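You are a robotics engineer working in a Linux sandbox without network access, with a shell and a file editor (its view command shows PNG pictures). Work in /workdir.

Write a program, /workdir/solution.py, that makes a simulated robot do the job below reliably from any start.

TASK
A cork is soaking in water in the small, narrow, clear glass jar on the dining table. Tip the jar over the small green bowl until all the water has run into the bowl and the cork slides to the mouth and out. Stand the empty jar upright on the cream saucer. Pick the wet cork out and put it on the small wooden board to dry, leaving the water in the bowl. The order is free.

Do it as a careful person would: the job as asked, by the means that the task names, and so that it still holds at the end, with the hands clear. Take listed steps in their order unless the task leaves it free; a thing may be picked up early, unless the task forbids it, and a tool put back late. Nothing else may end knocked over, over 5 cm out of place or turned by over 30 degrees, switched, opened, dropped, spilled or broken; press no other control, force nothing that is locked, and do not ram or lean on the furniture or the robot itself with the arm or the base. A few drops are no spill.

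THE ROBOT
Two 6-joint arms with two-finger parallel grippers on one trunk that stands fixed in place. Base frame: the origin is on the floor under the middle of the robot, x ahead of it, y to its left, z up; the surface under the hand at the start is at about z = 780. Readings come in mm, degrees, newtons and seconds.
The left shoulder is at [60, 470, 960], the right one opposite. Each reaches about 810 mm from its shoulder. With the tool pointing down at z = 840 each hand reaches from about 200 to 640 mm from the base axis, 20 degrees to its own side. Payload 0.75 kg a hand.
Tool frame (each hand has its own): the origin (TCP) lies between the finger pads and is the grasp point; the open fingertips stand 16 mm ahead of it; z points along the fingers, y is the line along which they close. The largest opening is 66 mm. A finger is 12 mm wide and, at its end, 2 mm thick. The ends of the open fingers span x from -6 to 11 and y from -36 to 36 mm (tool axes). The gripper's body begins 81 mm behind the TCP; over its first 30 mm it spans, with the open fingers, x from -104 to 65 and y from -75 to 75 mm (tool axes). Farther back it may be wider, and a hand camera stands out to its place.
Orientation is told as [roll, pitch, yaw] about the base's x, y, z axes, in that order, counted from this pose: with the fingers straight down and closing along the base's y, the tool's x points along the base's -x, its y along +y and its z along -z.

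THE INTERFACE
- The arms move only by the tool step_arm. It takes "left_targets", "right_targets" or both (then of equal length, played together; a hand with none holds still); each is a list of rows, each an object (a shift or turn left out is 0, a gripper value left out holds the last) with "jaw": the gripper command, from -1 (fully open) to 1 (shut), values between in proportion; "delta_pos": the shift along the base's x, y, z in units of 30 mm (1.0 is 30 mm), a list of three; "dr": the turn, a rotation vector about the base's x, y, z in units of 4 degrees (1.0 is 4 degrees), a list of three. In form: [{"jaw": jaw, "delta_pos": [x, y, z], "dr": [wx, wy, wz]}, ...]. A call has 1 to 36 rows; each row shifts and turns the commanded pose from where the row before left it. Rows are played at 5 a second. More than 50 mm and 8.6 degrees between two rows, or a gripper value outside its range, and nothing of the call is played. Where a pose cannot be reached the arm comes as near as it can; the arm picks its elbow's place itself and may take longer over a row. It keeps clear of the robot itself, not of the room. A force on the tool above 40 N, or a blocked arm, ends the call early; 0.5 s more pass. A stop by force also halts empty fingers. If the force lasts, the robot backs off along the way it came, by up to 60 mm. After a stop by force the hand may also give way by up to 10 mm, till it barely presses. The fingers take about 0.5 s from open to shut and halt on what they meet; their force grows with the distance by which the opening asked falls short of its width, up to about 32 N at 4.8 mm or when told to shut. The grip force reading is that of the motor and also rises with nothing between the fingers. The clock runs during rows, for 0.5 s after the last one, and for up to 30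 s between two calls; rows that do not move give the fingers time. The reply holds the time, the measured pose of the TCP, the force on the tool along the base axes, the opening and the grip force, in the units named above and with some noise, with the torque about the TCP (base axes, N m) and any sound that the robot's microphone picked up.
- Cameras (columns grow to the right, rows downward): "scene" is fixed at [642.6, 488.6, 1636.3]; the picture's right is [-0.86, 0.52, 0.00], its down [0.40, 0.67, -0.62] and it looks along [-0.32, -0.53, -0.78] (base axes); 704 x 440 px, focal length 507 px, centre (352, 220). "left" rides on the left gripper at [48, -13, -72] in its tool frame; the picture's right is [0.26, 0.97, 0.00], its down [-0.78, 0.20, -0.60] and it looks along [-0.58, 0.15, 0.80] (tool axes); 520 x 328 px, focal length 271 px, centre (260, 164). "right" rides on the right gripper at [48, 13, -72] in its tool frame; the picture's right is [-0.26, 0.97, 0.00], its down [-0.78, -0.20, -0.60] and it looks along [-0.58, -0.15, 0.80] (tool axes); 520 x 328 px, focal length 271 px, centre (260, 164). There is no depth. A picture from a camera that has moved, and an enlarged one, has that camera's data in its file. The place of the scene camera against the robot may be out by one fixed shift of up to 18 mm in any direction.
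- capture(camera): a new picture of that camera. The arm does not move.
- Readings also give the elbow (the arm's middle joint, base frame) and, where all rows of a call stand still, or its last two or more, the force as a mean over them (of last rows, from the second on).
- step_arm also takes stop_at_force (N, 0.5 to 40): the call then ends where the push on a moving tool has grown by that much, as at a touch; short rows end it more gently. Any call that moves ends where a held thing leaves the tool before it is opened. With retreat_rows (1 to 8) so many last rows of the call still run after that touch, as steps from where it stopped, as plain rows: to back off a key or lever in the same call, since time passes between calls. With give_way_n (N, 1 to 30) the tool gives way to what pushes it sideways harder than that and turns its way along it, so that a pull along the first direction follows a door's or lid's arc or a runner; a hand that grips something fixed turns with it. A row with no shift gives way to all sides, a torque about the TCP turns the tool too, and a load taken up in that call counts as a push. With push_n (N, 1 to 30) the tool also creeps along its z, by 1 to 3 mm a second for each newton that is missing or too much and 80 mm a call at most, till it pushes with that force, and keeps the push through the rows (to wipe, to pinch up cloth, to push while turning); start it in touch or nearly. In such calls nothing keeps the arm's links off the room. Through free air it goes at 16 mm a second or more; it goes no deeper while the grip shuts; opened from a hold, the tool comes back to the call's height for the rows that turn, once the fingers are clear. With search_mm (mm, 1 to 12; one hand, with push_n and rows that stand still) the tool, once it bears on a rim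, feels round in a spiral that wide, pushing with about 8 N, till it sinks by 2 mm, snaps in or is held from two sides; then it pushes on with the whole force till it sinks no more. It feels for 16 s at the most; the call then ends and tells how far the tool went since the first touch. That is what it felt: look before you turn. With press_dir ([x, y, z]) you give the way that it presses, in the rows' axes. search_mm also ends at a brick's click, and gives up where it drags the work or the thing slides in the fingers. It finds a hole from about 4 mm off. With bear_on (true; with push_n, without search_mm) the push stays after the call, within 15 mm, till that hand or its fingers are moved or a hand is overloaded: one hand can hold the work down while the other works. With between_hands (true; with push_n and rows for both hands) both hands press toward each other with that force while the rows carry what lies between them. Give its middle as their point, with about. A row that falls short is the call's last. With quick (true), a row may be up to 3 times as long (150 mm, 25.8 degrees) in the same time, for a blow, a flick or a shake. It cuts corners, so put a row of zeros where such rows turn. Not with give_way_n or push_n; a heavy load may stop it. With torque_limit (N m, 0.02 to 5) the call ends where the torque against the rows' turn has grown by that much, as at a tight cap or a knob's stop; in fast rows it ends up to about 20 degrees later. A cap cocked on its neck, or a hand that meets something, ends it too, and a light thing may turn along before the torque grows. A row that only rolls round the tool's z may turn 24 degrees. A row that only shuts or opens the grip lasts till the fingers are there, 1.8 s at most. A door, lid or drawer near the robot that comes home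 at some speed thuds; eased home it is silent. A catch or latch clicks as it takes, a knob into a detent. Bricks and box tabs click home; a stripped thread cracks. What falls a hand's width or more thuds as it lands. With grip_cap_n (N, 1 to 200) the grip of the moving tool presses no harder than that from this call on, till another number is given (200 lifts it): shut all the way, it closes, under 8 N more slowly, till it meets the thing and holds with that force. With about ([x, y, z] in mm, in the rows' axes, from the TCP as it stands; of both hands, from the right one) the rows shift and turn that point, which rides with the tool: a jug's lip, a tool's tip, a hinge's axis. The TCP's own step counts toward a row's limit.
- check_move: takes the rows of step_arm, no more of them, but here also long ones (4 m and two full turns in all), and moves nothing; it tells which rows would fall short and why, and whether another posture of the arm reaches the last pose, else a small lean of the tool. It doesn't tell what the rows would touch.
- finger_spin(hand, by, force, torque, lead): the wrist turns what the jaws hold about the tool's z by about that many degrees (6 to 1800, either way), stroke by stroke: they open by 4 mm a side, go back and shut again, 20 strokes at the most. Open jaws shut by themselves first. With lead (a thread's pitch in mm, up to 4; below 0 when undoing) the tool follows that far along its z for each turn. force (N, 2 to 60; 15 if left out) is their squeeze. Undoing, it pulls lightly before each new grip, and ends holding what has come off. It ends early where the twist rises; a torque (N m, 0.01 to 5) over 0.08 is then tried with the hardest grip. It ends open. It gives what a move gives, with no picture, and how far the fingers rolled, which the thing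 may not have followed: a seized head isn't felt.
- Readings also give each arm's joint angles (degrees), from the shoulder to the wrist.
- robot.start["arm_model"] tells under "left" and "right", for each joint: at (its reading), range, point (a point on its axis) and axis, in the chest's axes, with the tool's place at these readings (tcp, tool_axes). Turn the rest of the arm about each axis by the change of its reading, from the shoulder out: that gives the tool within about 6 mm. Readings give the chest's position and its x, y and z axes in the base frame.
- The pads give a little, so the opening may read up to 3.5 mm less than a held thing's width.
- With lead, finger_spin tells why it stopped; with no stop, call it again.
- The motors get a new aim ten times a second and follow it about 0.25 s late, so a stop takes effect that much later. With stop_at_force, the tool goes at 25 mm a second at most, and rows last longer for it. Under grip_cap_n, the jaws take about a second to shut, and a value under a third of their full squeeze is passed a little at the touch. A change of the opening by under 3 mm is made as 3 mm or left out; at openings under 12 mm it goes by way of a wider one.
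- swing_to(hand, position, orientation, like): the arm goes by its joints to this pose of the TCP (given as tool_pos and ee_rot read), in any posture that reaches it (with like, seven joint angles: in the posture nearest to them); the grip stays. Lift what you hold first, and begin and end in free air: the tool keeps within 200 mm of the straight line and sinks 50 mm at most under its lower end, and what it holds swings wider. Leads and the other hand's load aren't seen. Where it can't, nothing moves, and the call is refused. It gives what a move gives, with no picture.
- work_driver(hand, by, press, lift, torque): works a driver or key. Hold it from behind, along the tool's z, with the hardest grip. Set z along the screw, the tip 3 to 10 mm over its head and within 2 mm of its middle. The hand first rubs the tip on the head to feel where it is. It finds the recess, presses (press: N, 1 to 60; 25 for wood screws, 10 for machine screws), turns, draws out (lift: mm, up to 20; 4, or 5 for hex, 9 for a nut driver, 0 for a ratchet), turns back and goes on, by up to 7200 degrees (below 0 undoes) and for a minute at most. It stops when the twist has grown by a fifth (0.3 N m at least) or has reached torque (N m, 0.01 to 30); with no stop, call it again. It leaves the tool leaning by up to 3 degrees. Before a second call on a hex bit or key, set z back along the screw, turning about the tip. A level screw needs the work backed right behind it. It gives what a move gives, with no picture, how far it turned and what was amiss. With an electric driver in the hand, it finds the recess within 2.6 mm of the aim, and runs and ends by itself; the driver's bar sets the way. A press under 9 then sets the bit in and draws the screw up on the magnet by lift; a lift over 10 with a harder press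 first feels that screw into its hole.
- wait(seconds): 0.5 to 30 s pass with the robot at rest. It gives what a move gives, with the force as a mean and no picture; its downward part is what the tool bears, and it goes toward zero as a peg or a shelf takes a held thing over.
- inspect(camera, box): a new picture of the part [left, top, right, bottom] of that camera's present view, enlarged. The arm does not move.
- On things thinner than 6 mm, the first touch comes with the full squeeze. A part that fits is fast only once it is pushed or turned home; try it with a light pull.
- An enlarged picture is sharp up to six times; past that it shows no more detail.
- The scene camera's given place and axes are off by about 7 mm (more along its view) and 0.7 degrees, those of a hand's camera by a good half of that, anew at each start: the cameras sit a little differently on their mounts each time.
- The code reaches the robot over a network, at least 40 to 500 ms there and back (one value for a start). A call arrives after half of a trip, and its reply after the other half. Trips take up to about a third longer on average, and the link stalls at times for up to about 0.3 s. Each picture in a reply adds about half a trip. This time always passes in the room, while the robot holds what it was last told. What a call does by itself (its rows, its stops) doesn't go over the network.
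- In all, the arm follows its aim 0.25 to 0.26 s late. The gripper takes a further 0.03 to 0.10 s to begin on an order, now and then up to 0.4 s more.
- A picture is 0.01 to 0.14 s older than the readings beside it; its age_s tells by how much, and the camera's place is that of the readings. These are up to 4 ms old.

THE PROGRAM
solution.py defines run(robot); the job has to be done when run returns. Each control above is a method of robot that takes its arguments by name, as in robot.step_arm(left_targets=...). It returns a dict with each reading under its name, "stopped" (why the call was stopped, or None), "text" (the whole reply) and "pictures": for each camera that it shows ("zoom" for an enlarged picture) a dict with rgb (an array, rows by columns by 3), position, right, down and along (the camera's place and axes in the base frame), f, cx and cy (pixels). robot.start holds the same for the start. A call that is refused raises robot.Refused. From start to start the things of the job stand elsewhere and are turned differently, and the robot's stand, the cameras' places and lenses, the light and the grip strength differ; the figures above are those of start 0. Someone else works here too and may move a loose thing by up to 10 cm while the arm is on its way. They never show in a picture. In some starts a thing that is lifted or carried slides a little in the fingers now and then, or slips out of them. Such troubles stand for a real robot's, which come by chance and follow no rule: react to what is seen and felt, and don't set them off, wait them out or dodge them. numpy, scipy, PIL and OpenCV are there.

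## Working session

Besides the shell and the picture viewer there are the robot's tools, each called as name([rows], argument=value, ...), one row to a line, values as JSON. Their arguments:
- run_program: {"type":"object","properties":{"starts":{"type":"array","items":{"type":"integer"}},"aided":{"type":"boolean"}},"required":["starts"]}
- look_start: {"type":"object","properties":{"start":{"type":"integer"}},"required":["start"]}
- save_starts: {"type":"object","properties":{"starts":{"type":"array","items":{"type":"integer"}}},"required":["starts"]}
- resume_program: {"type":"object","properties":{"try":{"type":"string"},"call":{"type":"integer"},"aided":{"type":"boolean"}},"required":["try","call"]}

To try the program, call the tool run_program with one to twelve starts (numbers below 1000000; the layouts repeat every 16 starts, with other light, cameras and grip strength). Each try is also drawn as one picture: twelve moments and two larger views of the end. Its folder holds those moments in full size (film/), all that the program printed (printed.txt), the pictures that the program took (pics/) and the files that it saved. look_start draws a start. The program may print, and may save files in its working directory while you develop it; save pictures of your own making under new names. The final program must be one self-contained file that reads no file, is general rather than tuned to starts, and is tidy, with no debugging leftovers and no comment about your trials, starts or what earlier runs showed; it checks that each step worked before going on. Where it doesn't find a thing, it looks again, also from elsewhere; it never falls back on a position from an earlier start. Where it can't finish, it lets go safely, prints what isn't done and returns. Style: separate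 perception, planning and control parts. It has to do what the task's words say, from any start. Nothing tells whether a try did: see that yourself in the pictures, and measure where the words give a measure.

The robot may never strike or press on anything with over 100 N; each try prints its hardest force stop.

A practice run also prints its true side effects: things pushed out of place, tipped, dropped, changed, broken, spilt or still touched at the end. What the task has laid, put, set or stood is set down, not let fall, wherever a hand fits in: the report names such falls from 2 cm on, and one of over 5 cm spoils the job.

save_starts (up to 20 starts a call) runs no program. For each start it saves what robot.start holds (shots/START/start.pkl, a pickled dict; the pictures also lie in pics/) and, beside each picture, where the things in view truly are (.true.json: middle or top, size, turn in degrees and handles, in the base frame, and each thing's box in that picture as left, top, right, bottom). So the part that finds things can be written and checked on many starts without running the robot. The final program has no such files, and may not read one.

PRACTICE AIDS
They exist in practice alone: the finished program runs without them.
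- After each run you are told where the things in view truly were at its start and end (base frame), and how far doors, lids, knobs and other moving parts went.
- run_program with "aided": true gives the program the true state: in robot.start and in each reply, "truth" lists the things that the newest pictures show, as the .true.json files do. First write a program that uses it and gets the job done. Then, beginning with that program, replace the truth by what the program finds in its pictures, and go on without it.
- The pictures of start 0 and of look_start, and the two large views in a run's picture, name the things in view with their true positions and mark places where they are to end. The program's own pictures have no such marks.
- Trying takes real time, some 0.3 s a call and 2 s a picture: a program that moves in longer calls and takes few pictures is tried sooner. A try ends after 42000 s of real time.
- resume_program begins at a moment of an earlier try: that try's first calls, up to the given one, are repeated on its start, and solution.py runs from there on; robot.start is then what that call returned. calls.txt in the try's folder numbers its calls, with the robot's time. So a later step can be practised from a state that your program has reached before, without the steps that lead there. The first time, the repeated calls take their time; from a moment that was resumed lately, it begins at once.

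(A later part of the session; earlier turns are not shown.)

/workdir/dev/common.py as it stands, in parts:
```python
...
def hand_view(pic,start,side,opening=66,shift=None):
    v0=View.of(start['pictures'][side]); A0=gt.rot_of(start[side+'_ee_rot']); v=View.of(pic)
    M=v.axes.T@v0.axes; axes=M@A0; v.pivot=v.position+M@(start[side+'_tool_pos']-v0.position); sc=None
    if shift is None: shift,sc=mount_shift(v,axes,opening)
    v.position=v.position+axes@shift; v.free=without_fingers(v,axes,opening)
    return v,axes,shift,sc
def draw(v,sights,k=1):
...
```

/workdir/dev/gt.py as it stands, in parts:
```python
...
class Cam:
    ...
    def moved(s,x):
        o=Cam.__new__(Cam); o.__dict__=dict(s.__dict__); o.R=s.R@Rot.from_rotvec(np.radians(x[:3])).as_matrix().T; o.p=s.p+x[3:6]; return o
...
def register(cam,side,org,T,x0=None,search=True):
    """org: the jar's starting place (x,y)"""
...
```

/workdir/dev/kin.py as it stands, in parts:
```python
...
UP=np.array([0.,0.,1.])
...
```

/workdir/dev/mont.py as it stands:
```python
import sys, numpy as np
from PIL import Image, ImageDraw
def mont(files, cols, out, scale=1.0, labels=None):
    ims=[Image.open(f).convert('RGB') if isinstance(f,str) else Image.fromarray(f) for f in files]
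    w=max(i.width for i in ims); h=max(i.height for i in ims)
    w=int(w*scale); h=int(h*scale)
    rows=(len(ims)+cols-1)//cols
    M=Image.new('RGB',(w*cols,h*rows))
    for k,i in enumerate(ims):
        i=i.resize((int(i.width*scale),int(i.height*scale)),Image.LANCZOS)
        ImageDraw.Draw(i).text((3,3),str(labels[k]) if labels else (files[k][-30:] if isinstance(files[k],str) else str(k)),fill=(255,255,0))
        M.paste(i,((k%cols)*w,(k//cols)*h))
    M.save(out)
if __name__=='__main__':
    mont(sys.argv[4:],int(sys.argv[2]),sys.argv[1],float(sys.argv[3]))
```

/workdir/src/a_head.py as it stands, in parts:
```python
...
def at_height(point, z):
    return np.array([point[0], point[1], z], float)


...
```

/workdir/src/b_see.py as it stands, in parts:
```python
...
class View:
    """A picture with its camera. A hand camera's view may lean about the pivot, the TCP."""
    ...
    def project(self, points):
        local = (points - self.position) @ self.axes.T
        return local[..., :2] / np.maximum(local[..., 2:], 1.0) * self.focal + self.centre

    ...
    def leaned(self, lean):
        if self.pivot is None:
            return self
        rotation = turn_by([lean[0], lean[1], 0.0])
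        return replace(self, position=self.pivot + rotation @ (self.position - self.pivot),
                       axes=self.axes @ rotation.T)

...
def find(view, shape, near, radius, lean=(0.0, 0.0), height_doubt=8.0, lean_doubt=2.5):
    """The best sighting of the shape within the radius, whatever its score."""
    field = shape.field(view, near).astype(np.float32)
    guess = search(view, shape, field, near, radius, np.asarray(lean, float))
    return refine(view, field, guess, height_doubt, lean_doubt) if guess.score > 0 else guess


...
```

View /workdir/dev/m0.png

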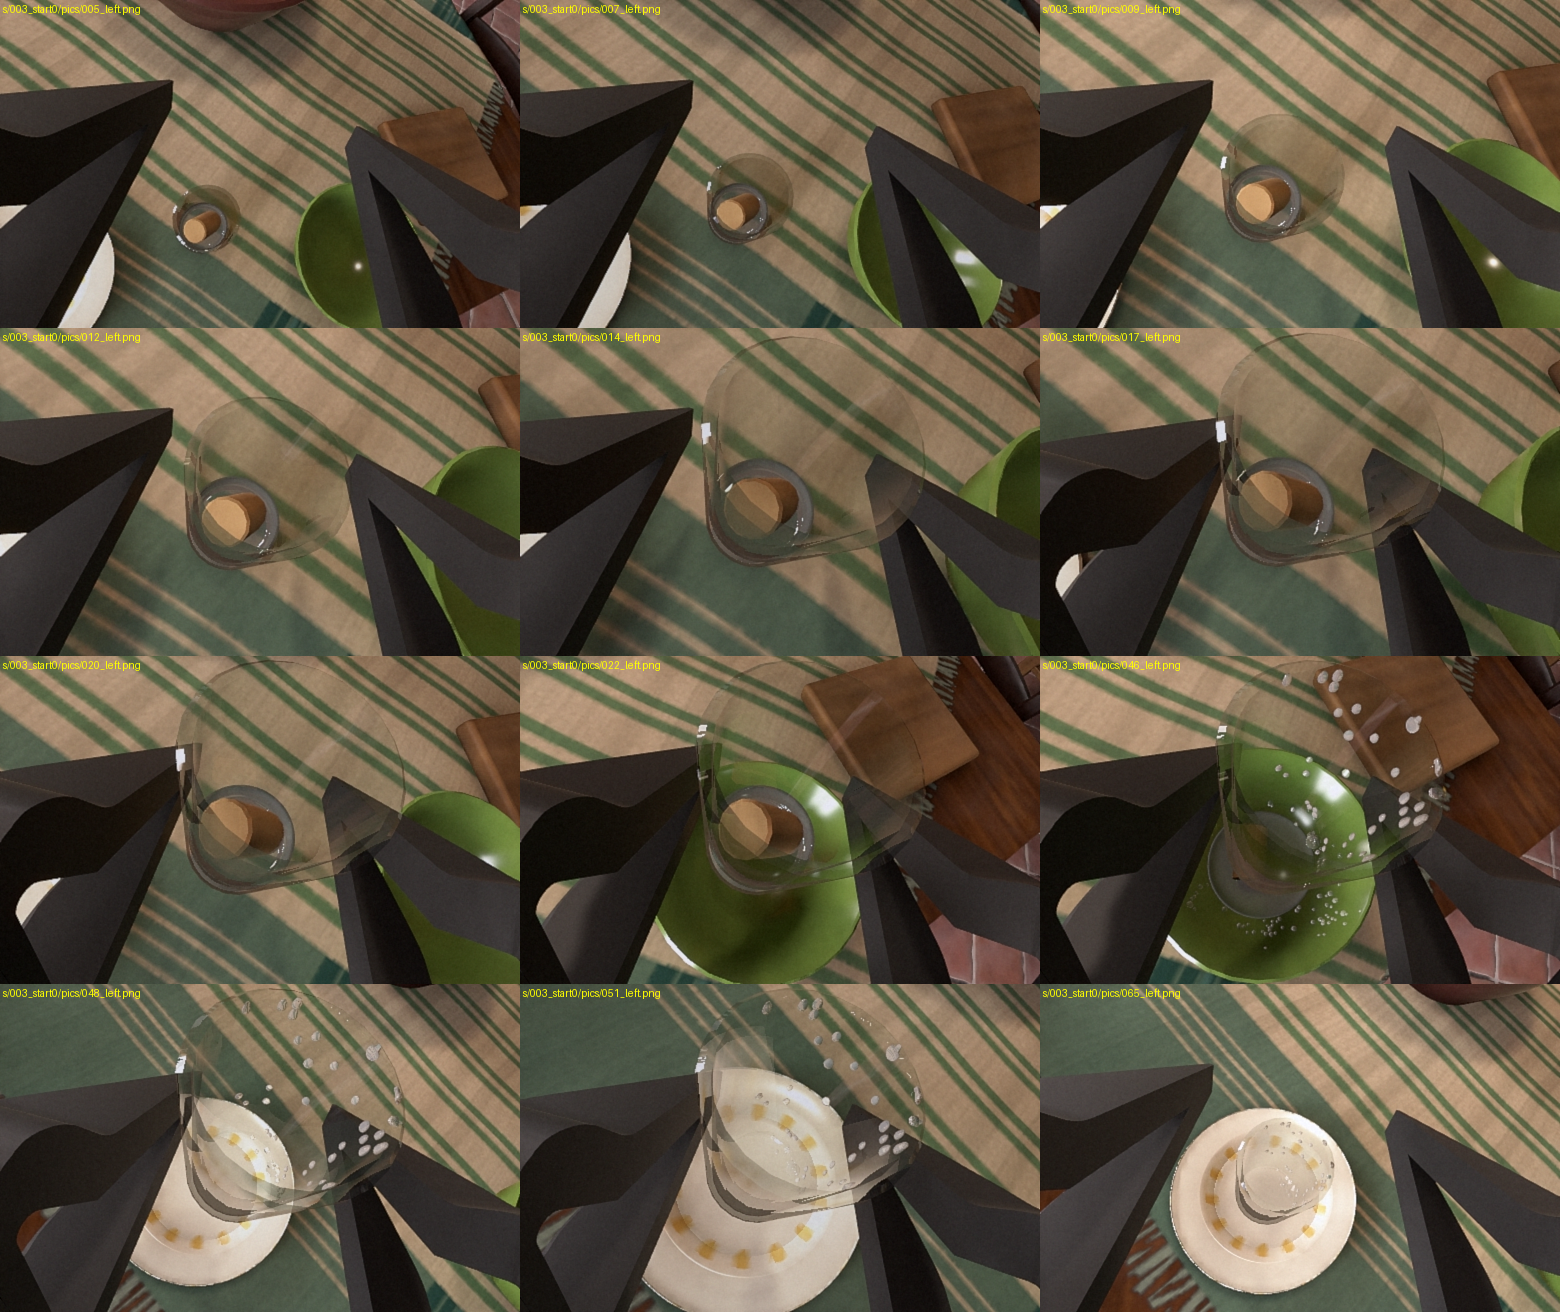

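```bash
cd /workdir && cat > dev/t_fine.py <<'EOF'
from common import *
LOG=pickle.load(open('/workdir/runs/003_start0/log.pkl','rb')); start=LOG[0][1]; TT=start['truth']; T={t['name']:np.array(t['centre']) for t in TT}; org=T['glass jar'].copy()
ims=[]; x=None; shift=None
for tag,r in LOG[1:]:
    if tag not in('hover','hover2','hover3','hover4','at','over','saucer','saucer2','back','lifted','up'): continue
    pic=r['pictures']['left']; T.update({t['name']:np.array(t['centre']) for t in r['truth']})
    op=66 if tag in('hover','hover2','hover3','hover4','at','up') else 47
    v,axes,sh,sc=hand_view(pic,start,'left',op,None if op==66 else shift)
    if tag=='hover': shift=sh
    c=gt.Cam(pic); x,q=gt.register(c,'left',org,TT,x,search=True); t=c.moved(x)
    app=lambda P:v.position+v.axes.T@(t.R@(P-t.p))
    L=[]; print(tag,'shift',sh,sc,'reg',x,'%.2f'%q)
    for s,n in ((JAR,'glass jar'),(BOWL,'bowl'),(SAUCER,'saucer')):
        if s is JAR and op!=66: continue
        if s is BOWL and tag not in('over','back','lifted','hover'): continue
        if s is SAUCER and tag not in('saucer','saucer2','up'): continue
        foot=at_height(T[n],781 if tag!='up' or s is not JAR else 786)
        t0=time.process_time(); f=find(v,s,at_height(app(foot),foot[2])+[8,-6,0],25); L.append(f); dt=time.process_time()-t0
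        l=v.leaned(f.lean); back=lambda P:t.p+t.R.T@(l.axes@(P-l.position))
        print('   ',s.name,'%.2f'%f.score,'foot err',back(f.place)-foot,'at 65',back(f.place+65*UP)-foot-65*UP,'lean',f.lean,'%.2fs'%dt)
    ims.append(draw(v,L))
mont(ims,3,'/workdir/dev/m0.png',1)
EOF
cd dev && python t_fine.py
```

```text
hover shift [-1.4 -1.2 -3.3] 0.8602964310418992 reg [-1.8  0.4 -0.7  3.7 -5.6  2.4] 0.97
    jar 0.95 foot err [ 1.8 -2.4 -2.6] at 65 [ 1.1 -1.1 -2.7] lean [-0.6  1. ] 0.13s
    bowl 0.76 foot err [ 1.5 -2.1  9.2] at 65 [2.  0.4 9.1] lean [ 0.5 -0.1] 0.07s
hover2 shift [-1.5 -1.1 -3. ] 0.8997750055222284 reg [-1.6  1.1 -1.   2.8 -6.1  0.7] 0.97
    jar 0.86 foot err [-1.4 -2.3  0.9] at 65 [-0.7 -0.9  0.9] lean [-0.3  0.5] 0.09s
hover3 shift [-1.5 -1.  -2.8] 0.9773365202404204 reg [-1.4  1.5 -1.   1.2 -6.6 -1.5] 0.97
    jar 0.82 foot err [-2.  -3.8  1.1] at 65 [-1.6 -1.6  1.1] lean [0.5 1.2] 0.10s
hover4 shift [-1.5 -1.2 -3.3] 0.9818379538399833 reg [-1.2  1.8 -0.9  2.  -5.6 -2.4] 0.99
    jar 0.60 foot err [-1.2 -1.1 -2.5] at 65 [-1.1 -0.2 -2.5] lean [-0.5  1.7] 0.09s
at shift [-1.5 -1.1 -3.1] 0.9574484143938337 reg [-1.1  1.8 -0.8  2.2 -5.1 -3.1] 0.99
    jar 0.52 foot err [-0.8 -0.5 -2.6] at 65 [-0.5  0.2 -2.6] lean [-0.5  1.6] 0.10s
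lifted shift [-1.4 -1.2 -3.3] None reg [-1.6  1.4 -1.   4.5 -4.5 -0.3] 0.95
    bowl 0.34 foot err [0.7 4.2 3.8] at 65 [2.2 5.8 3.8] lean [-0.2  0.1] 0.06s
over shift [-1.4 -1.2 -3.3] None reg [-2.3  2.4 -2.5 18.4  6.5  1.7] 0.98
    bowl 0.63 foot err [7.5 6.9 2.8] at 65 [10.8  6.8  2.7] lean [-2.3 -0.5] 0.06s
back shift [-1.4 -1.2 -3.3] None reg [-2.   2.  -1.6 11.5  1.7  2.4] 0.98
    bowl 0.68 foot err [3.6 1.6 2.7] at 65 [5.6 2.4 2.6] lean [-1.2  0.2] 0.07s
saucer shift [-1.4 -1.2 -3.3] None reg [-1.7  1.2 -0.9  4.  -4.8 -0.4] 0.94
    saucer 0.95 foot err [-1.1  1.3  0.7] at 65 [-0.   3.4  0.7] lean [0.1 0.3] 0.04s
saucer2 shift [-1.4 -1.2 -3.3] None reg [ -1.6   0.4   0.6  -4.1 -13.  -10.8] 0.96
    saucer 0.55 foot err [-3.5 -7.  -7. ] at 65 [-3.5 -4.4 -7.1] lean [0.7 0.4] 0.05s
up shift [-1.4 -1.2 -3.4] 0.9160076323009673 reg [-1.6  1.5 -1.   4.  -4.4 -0.8] 0.99
    jar 0.51 foot err [-1.5 -2.1 -5.4] at 65 [ 2.2 -1.3 -5.5] lean [-0.9 -1.8] 0.09s
    saucer 1.00 foot err [-1.1  1.1  0.3] at 65 [-0.2  4.2  0.3] lean [1.2 0.7] 0.04s
```

View /workdir/dev/m0.png

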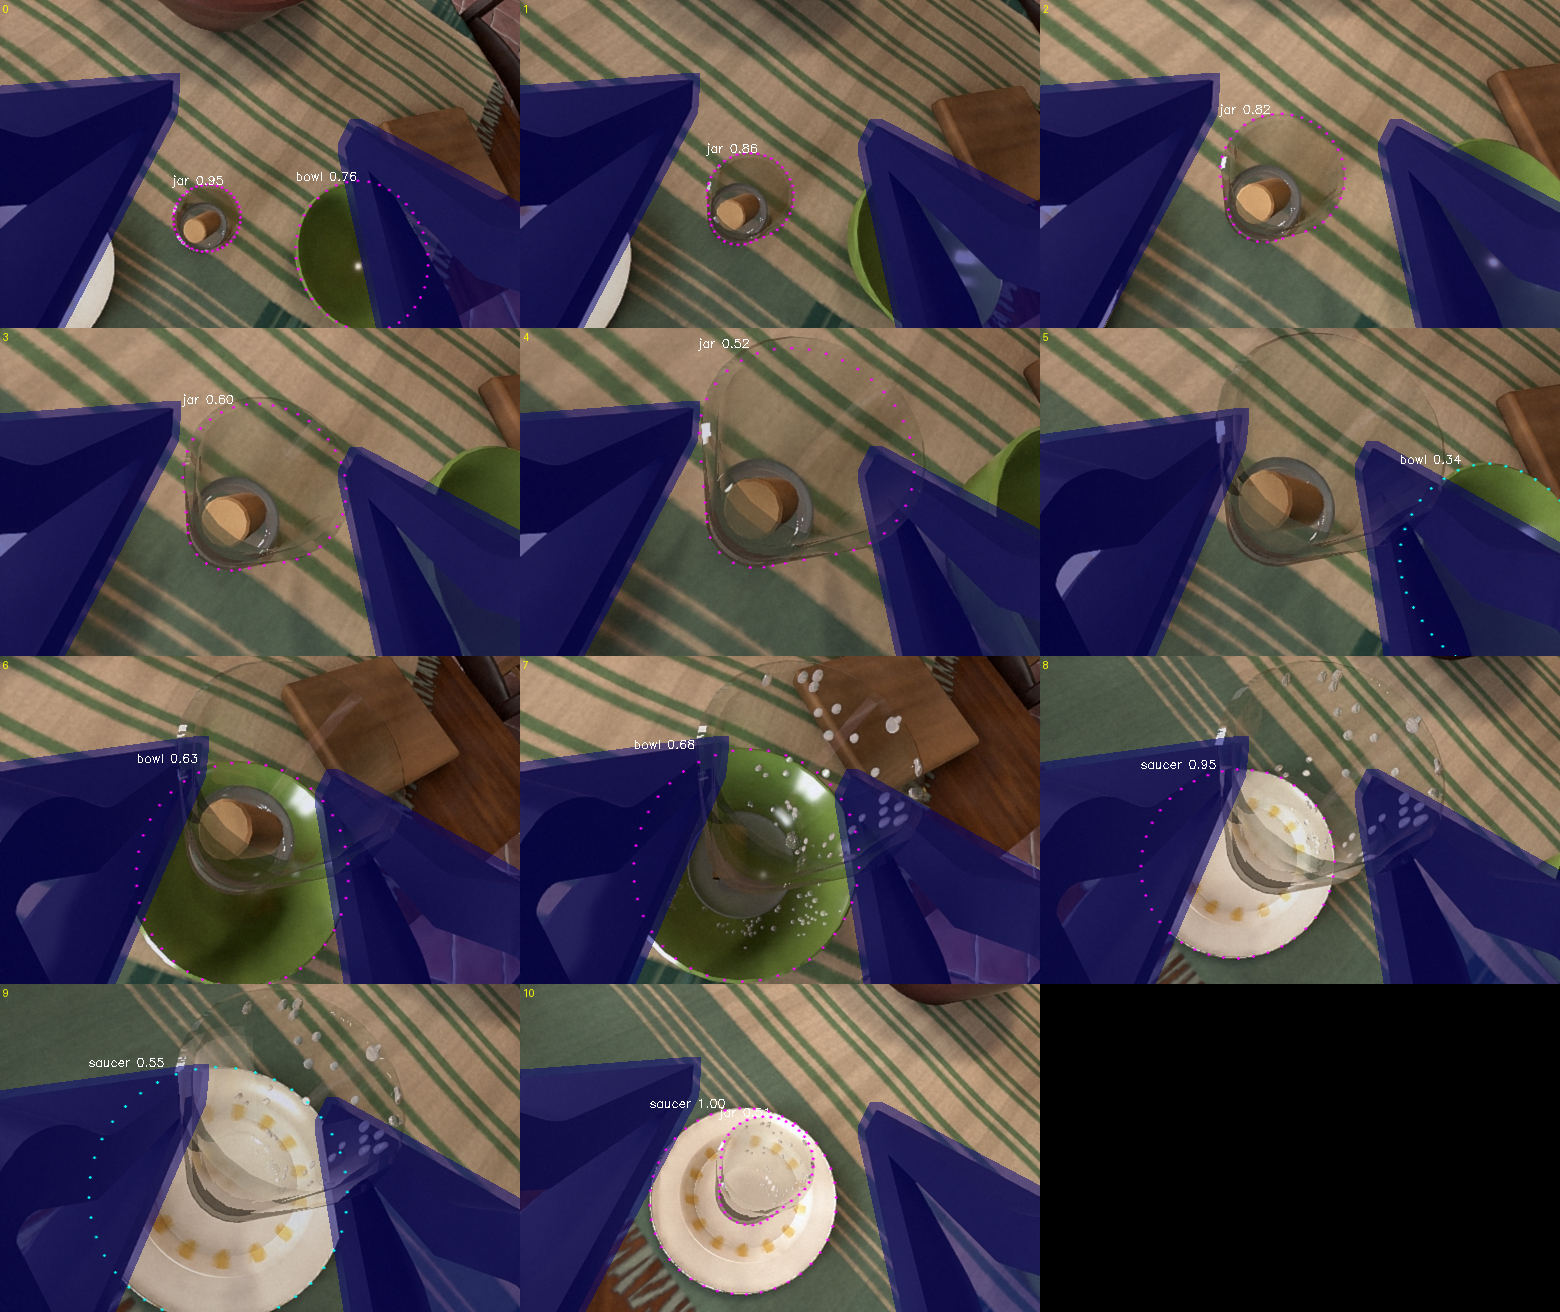

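```bash
cd /workdir && P=runs/003_start0/pics; python dev/mont.py dev/m0.png 3 1.0 $P/032_left.png $P/035_left.png $P/038_left.png $P/042_left.png $P/043_zoom.png $P/033_zoom.png $P/068_right.png $P/070_right.png $P/000_right.png; python - <<'EOF'
import pickle,numpy as np
r=pickle.load(open('/workdir/shots/0/start.pkl','rb')); print(r['arm_model']['left']['range'], r['arm_model']['right']['range']); print(r.keys())
LOG=pickle.load(open('/workdir/runs/003_start0/log.pkl','rb'))
print(LOG[-1][1]['truth']); print(LOG[-1][1].keys(), LOG[-1][1]['pictures']['right'].keys())
EOF
```

```text
[[-175.0, 175.0], [-104.0, 70.0], [0.0, 0.0], [2.0, 178.0], [-175.0, 175.0], [-105.0, 126.0], [-175.0, 175.0]] [[-175.0, 175.0], [-104.0, 70.0], [0.0, 0.0], [2.0, 178.0], [-175.0, 175.0], [-105.0, 126.0], [-175.0, 175.0]]
dict_keys(['stopped', 'text', 'clock', 'left_tool_pos', 'left_ee_rot', 'left_wrist_force', 'left_ft_torque', 'left_gripper_width', 'left_grip_force', 'left_joint angles', 'left_elbow', 'right_tool_pos', 'right_ee_rot', 'right_wrist_force', 'right_ft_torque', 'right_gripper_width', 'right_grip_force', 'right_joint angles', 'right_elbow', 'chest position', 'chest axes', 'pictures', 'arm_model'])
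[{'name': 'glass jar', 'centre': [474.0, 230.0, 833.0], 'size': [52.0, 52.0, 95.0], 'yaw': -76.0, 'tilt': 0, 'foot_top_z': [786.0, 881.0]}, {'name': 'bowl', 'centre': [401.0, -70.0, 811.0], 'size': [140.0, 133.0, 61.0], 'yaw': -135.0, 'tilt': 0, 'foot_top_z': [781.0, 842.0]}, {'name': 'saucer', 'centre': [474.0, 229.0, 789.0], 'size': [150.0, 150.0, 17.0], 'yaw': -91.0, 'tilt': 0, 'foot_top_z': [781.0, 798.0]}, {'name': 'cork', 'centre': [411.0, -64.0, 798.0], 'size': [23.0, 23.0, 40.0], 'yaw': -122.0, 'tilt': 90, 'foot_top_z': [782.0, 815.0]}, {'name': 'wooden board', 'centre': [470.0, -280.0, 791.0], 'size': [160.0, 150.0, 20.0], 'yaw': -90.0, 'tilt': 0, 'foot_top_z': [781.0, 801.0]}, {'name': 'terracotta bowl', 'centre': [804.0, -24.0, 836.0], 'size': [280.0, 280.0, 111.0], 'yaw': -90.0, 'tilt': 0, 'foot_top_z': [781.0, 892.0]}, {'name': 'stale round loaf', 'centre': [803.0, -24.0, 814.0], 'size': [164.0, 164.0, 52.0], 'yaw': -90.0, 'tilt': 0, 'foot_top_z': [788.0, 840.0]}, {'name': 'table cloth', 'centre': [796.0, -19.0, 770.0], 'corners': [[1378.0, -200.0, 762.0], [994.0, 512.0, 773.0], [264.0, 202.0, 759.0], [563.0, -512.0, 770.0]], 'top_z': 785.0, 'own_corners': [[264.0, 68.0, 596.0], [733.0, -509.0, 557.0], [1381.0, -111.0, 645.0], [855.0, 513.0, 601.0]], 'lies_open': 0.87}, {'name': 'bread loaf', 'centre': [816.0, -22.0, 872.0], 'corners': [[887.0, -51.0, 871.0], [781.0, 51.0, 863.0], [750.0, 0.0, 867.0], [854.0, -95.0, 871.0]], 'top_z': 913.0}]
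dict_keys(['stopped', 'text', 'taken', 'truth', 'pictures']) dict_keys(['position', 'right', 'down', 'along', 'f', 'cx', 'cy', 'age_s', 'rgb'])
```

View /workdir/dev/m0.png

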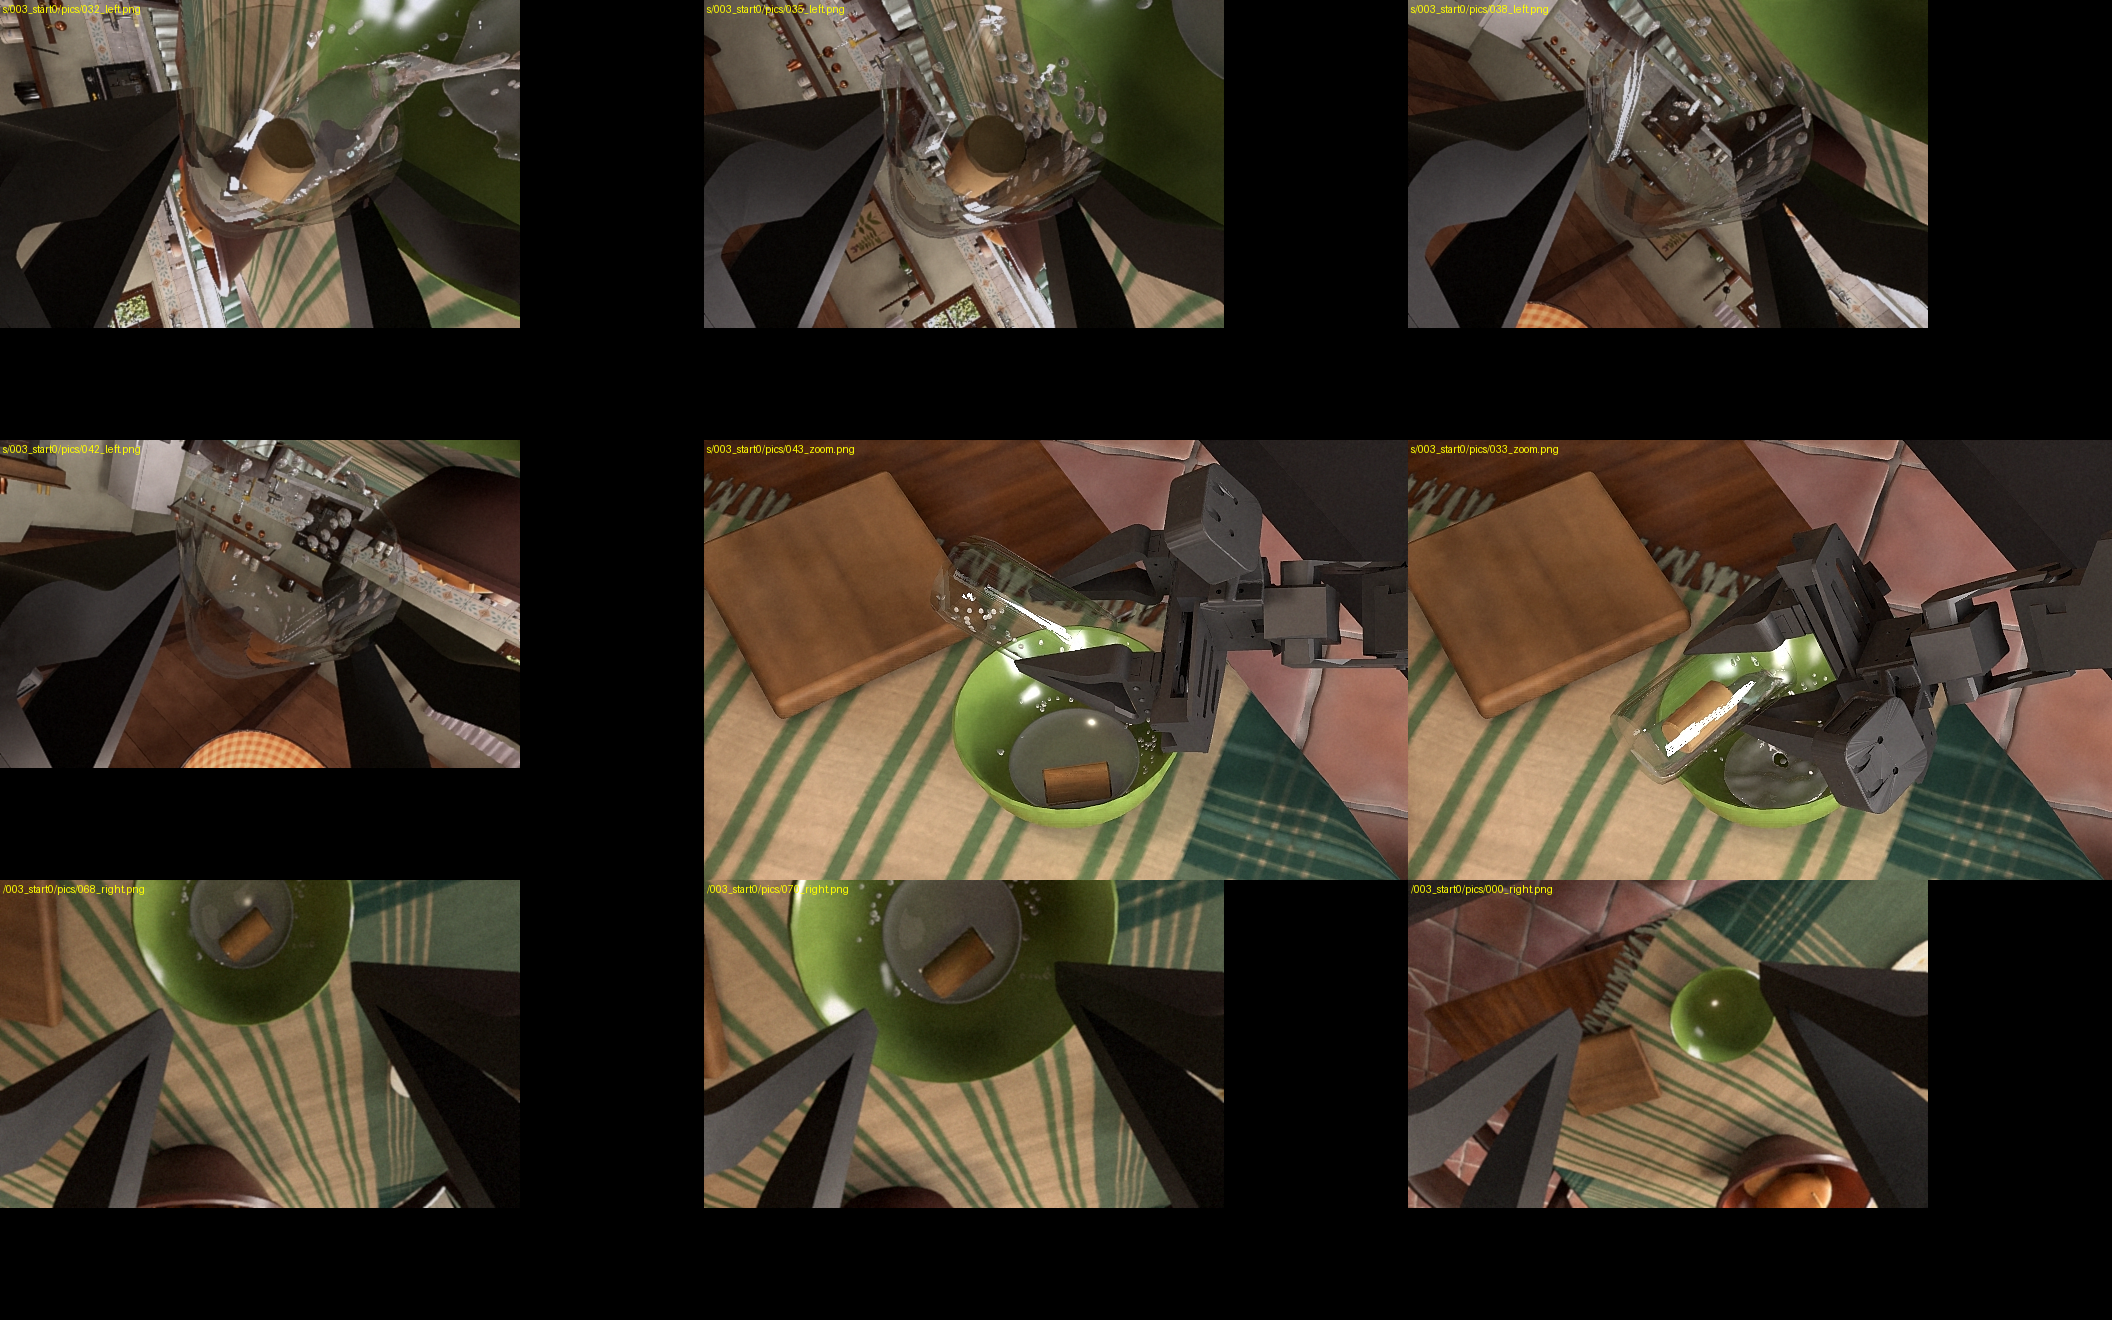

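```bash
cd /workdir/dev && cat > t_core.py <<'EOF'
from common import *
ims=[]
for cam in ('scene','left'):
  for s in range(16):
    r=pickle.load(open(f'/workdir/shots/{s}/start.pkl','rb')); TT=json.load(open(f'/workdir/shots/{s}/pics/000_{cam}.true.json'))['things']
    J=[t for t in TT if t['name']=='glass jar']
    v=View.of(r['pictures'][cam])
    TT=json.load(open(f'/workdir/shots/{s}/pics/000_scene.true.json'))['things']; T={t['name']:np.array(t['centre']) for t in TT}
    if J:
        b=J[0]['box']; c=np.array([(b[0]+b[2])/2,(b[1]+b[3])/2])
    else: c=v.project(T['glass jar'])
    im=cv2.getRectSubPix(v.rgb.astype(np.uint8),(64,64),tuple(map(float,c)))
    ims.append(cv2.resize(im,None,fx=3,fy=3,interpolation=cv2.INTER_CUBIC))
mont(ims,8,'/workdir/dev/m0.png',1)
EOF
python t_core.py || head -c 600 /workdir/shots/0/pics/000_scene.true.json
```

```text
(no output)
```

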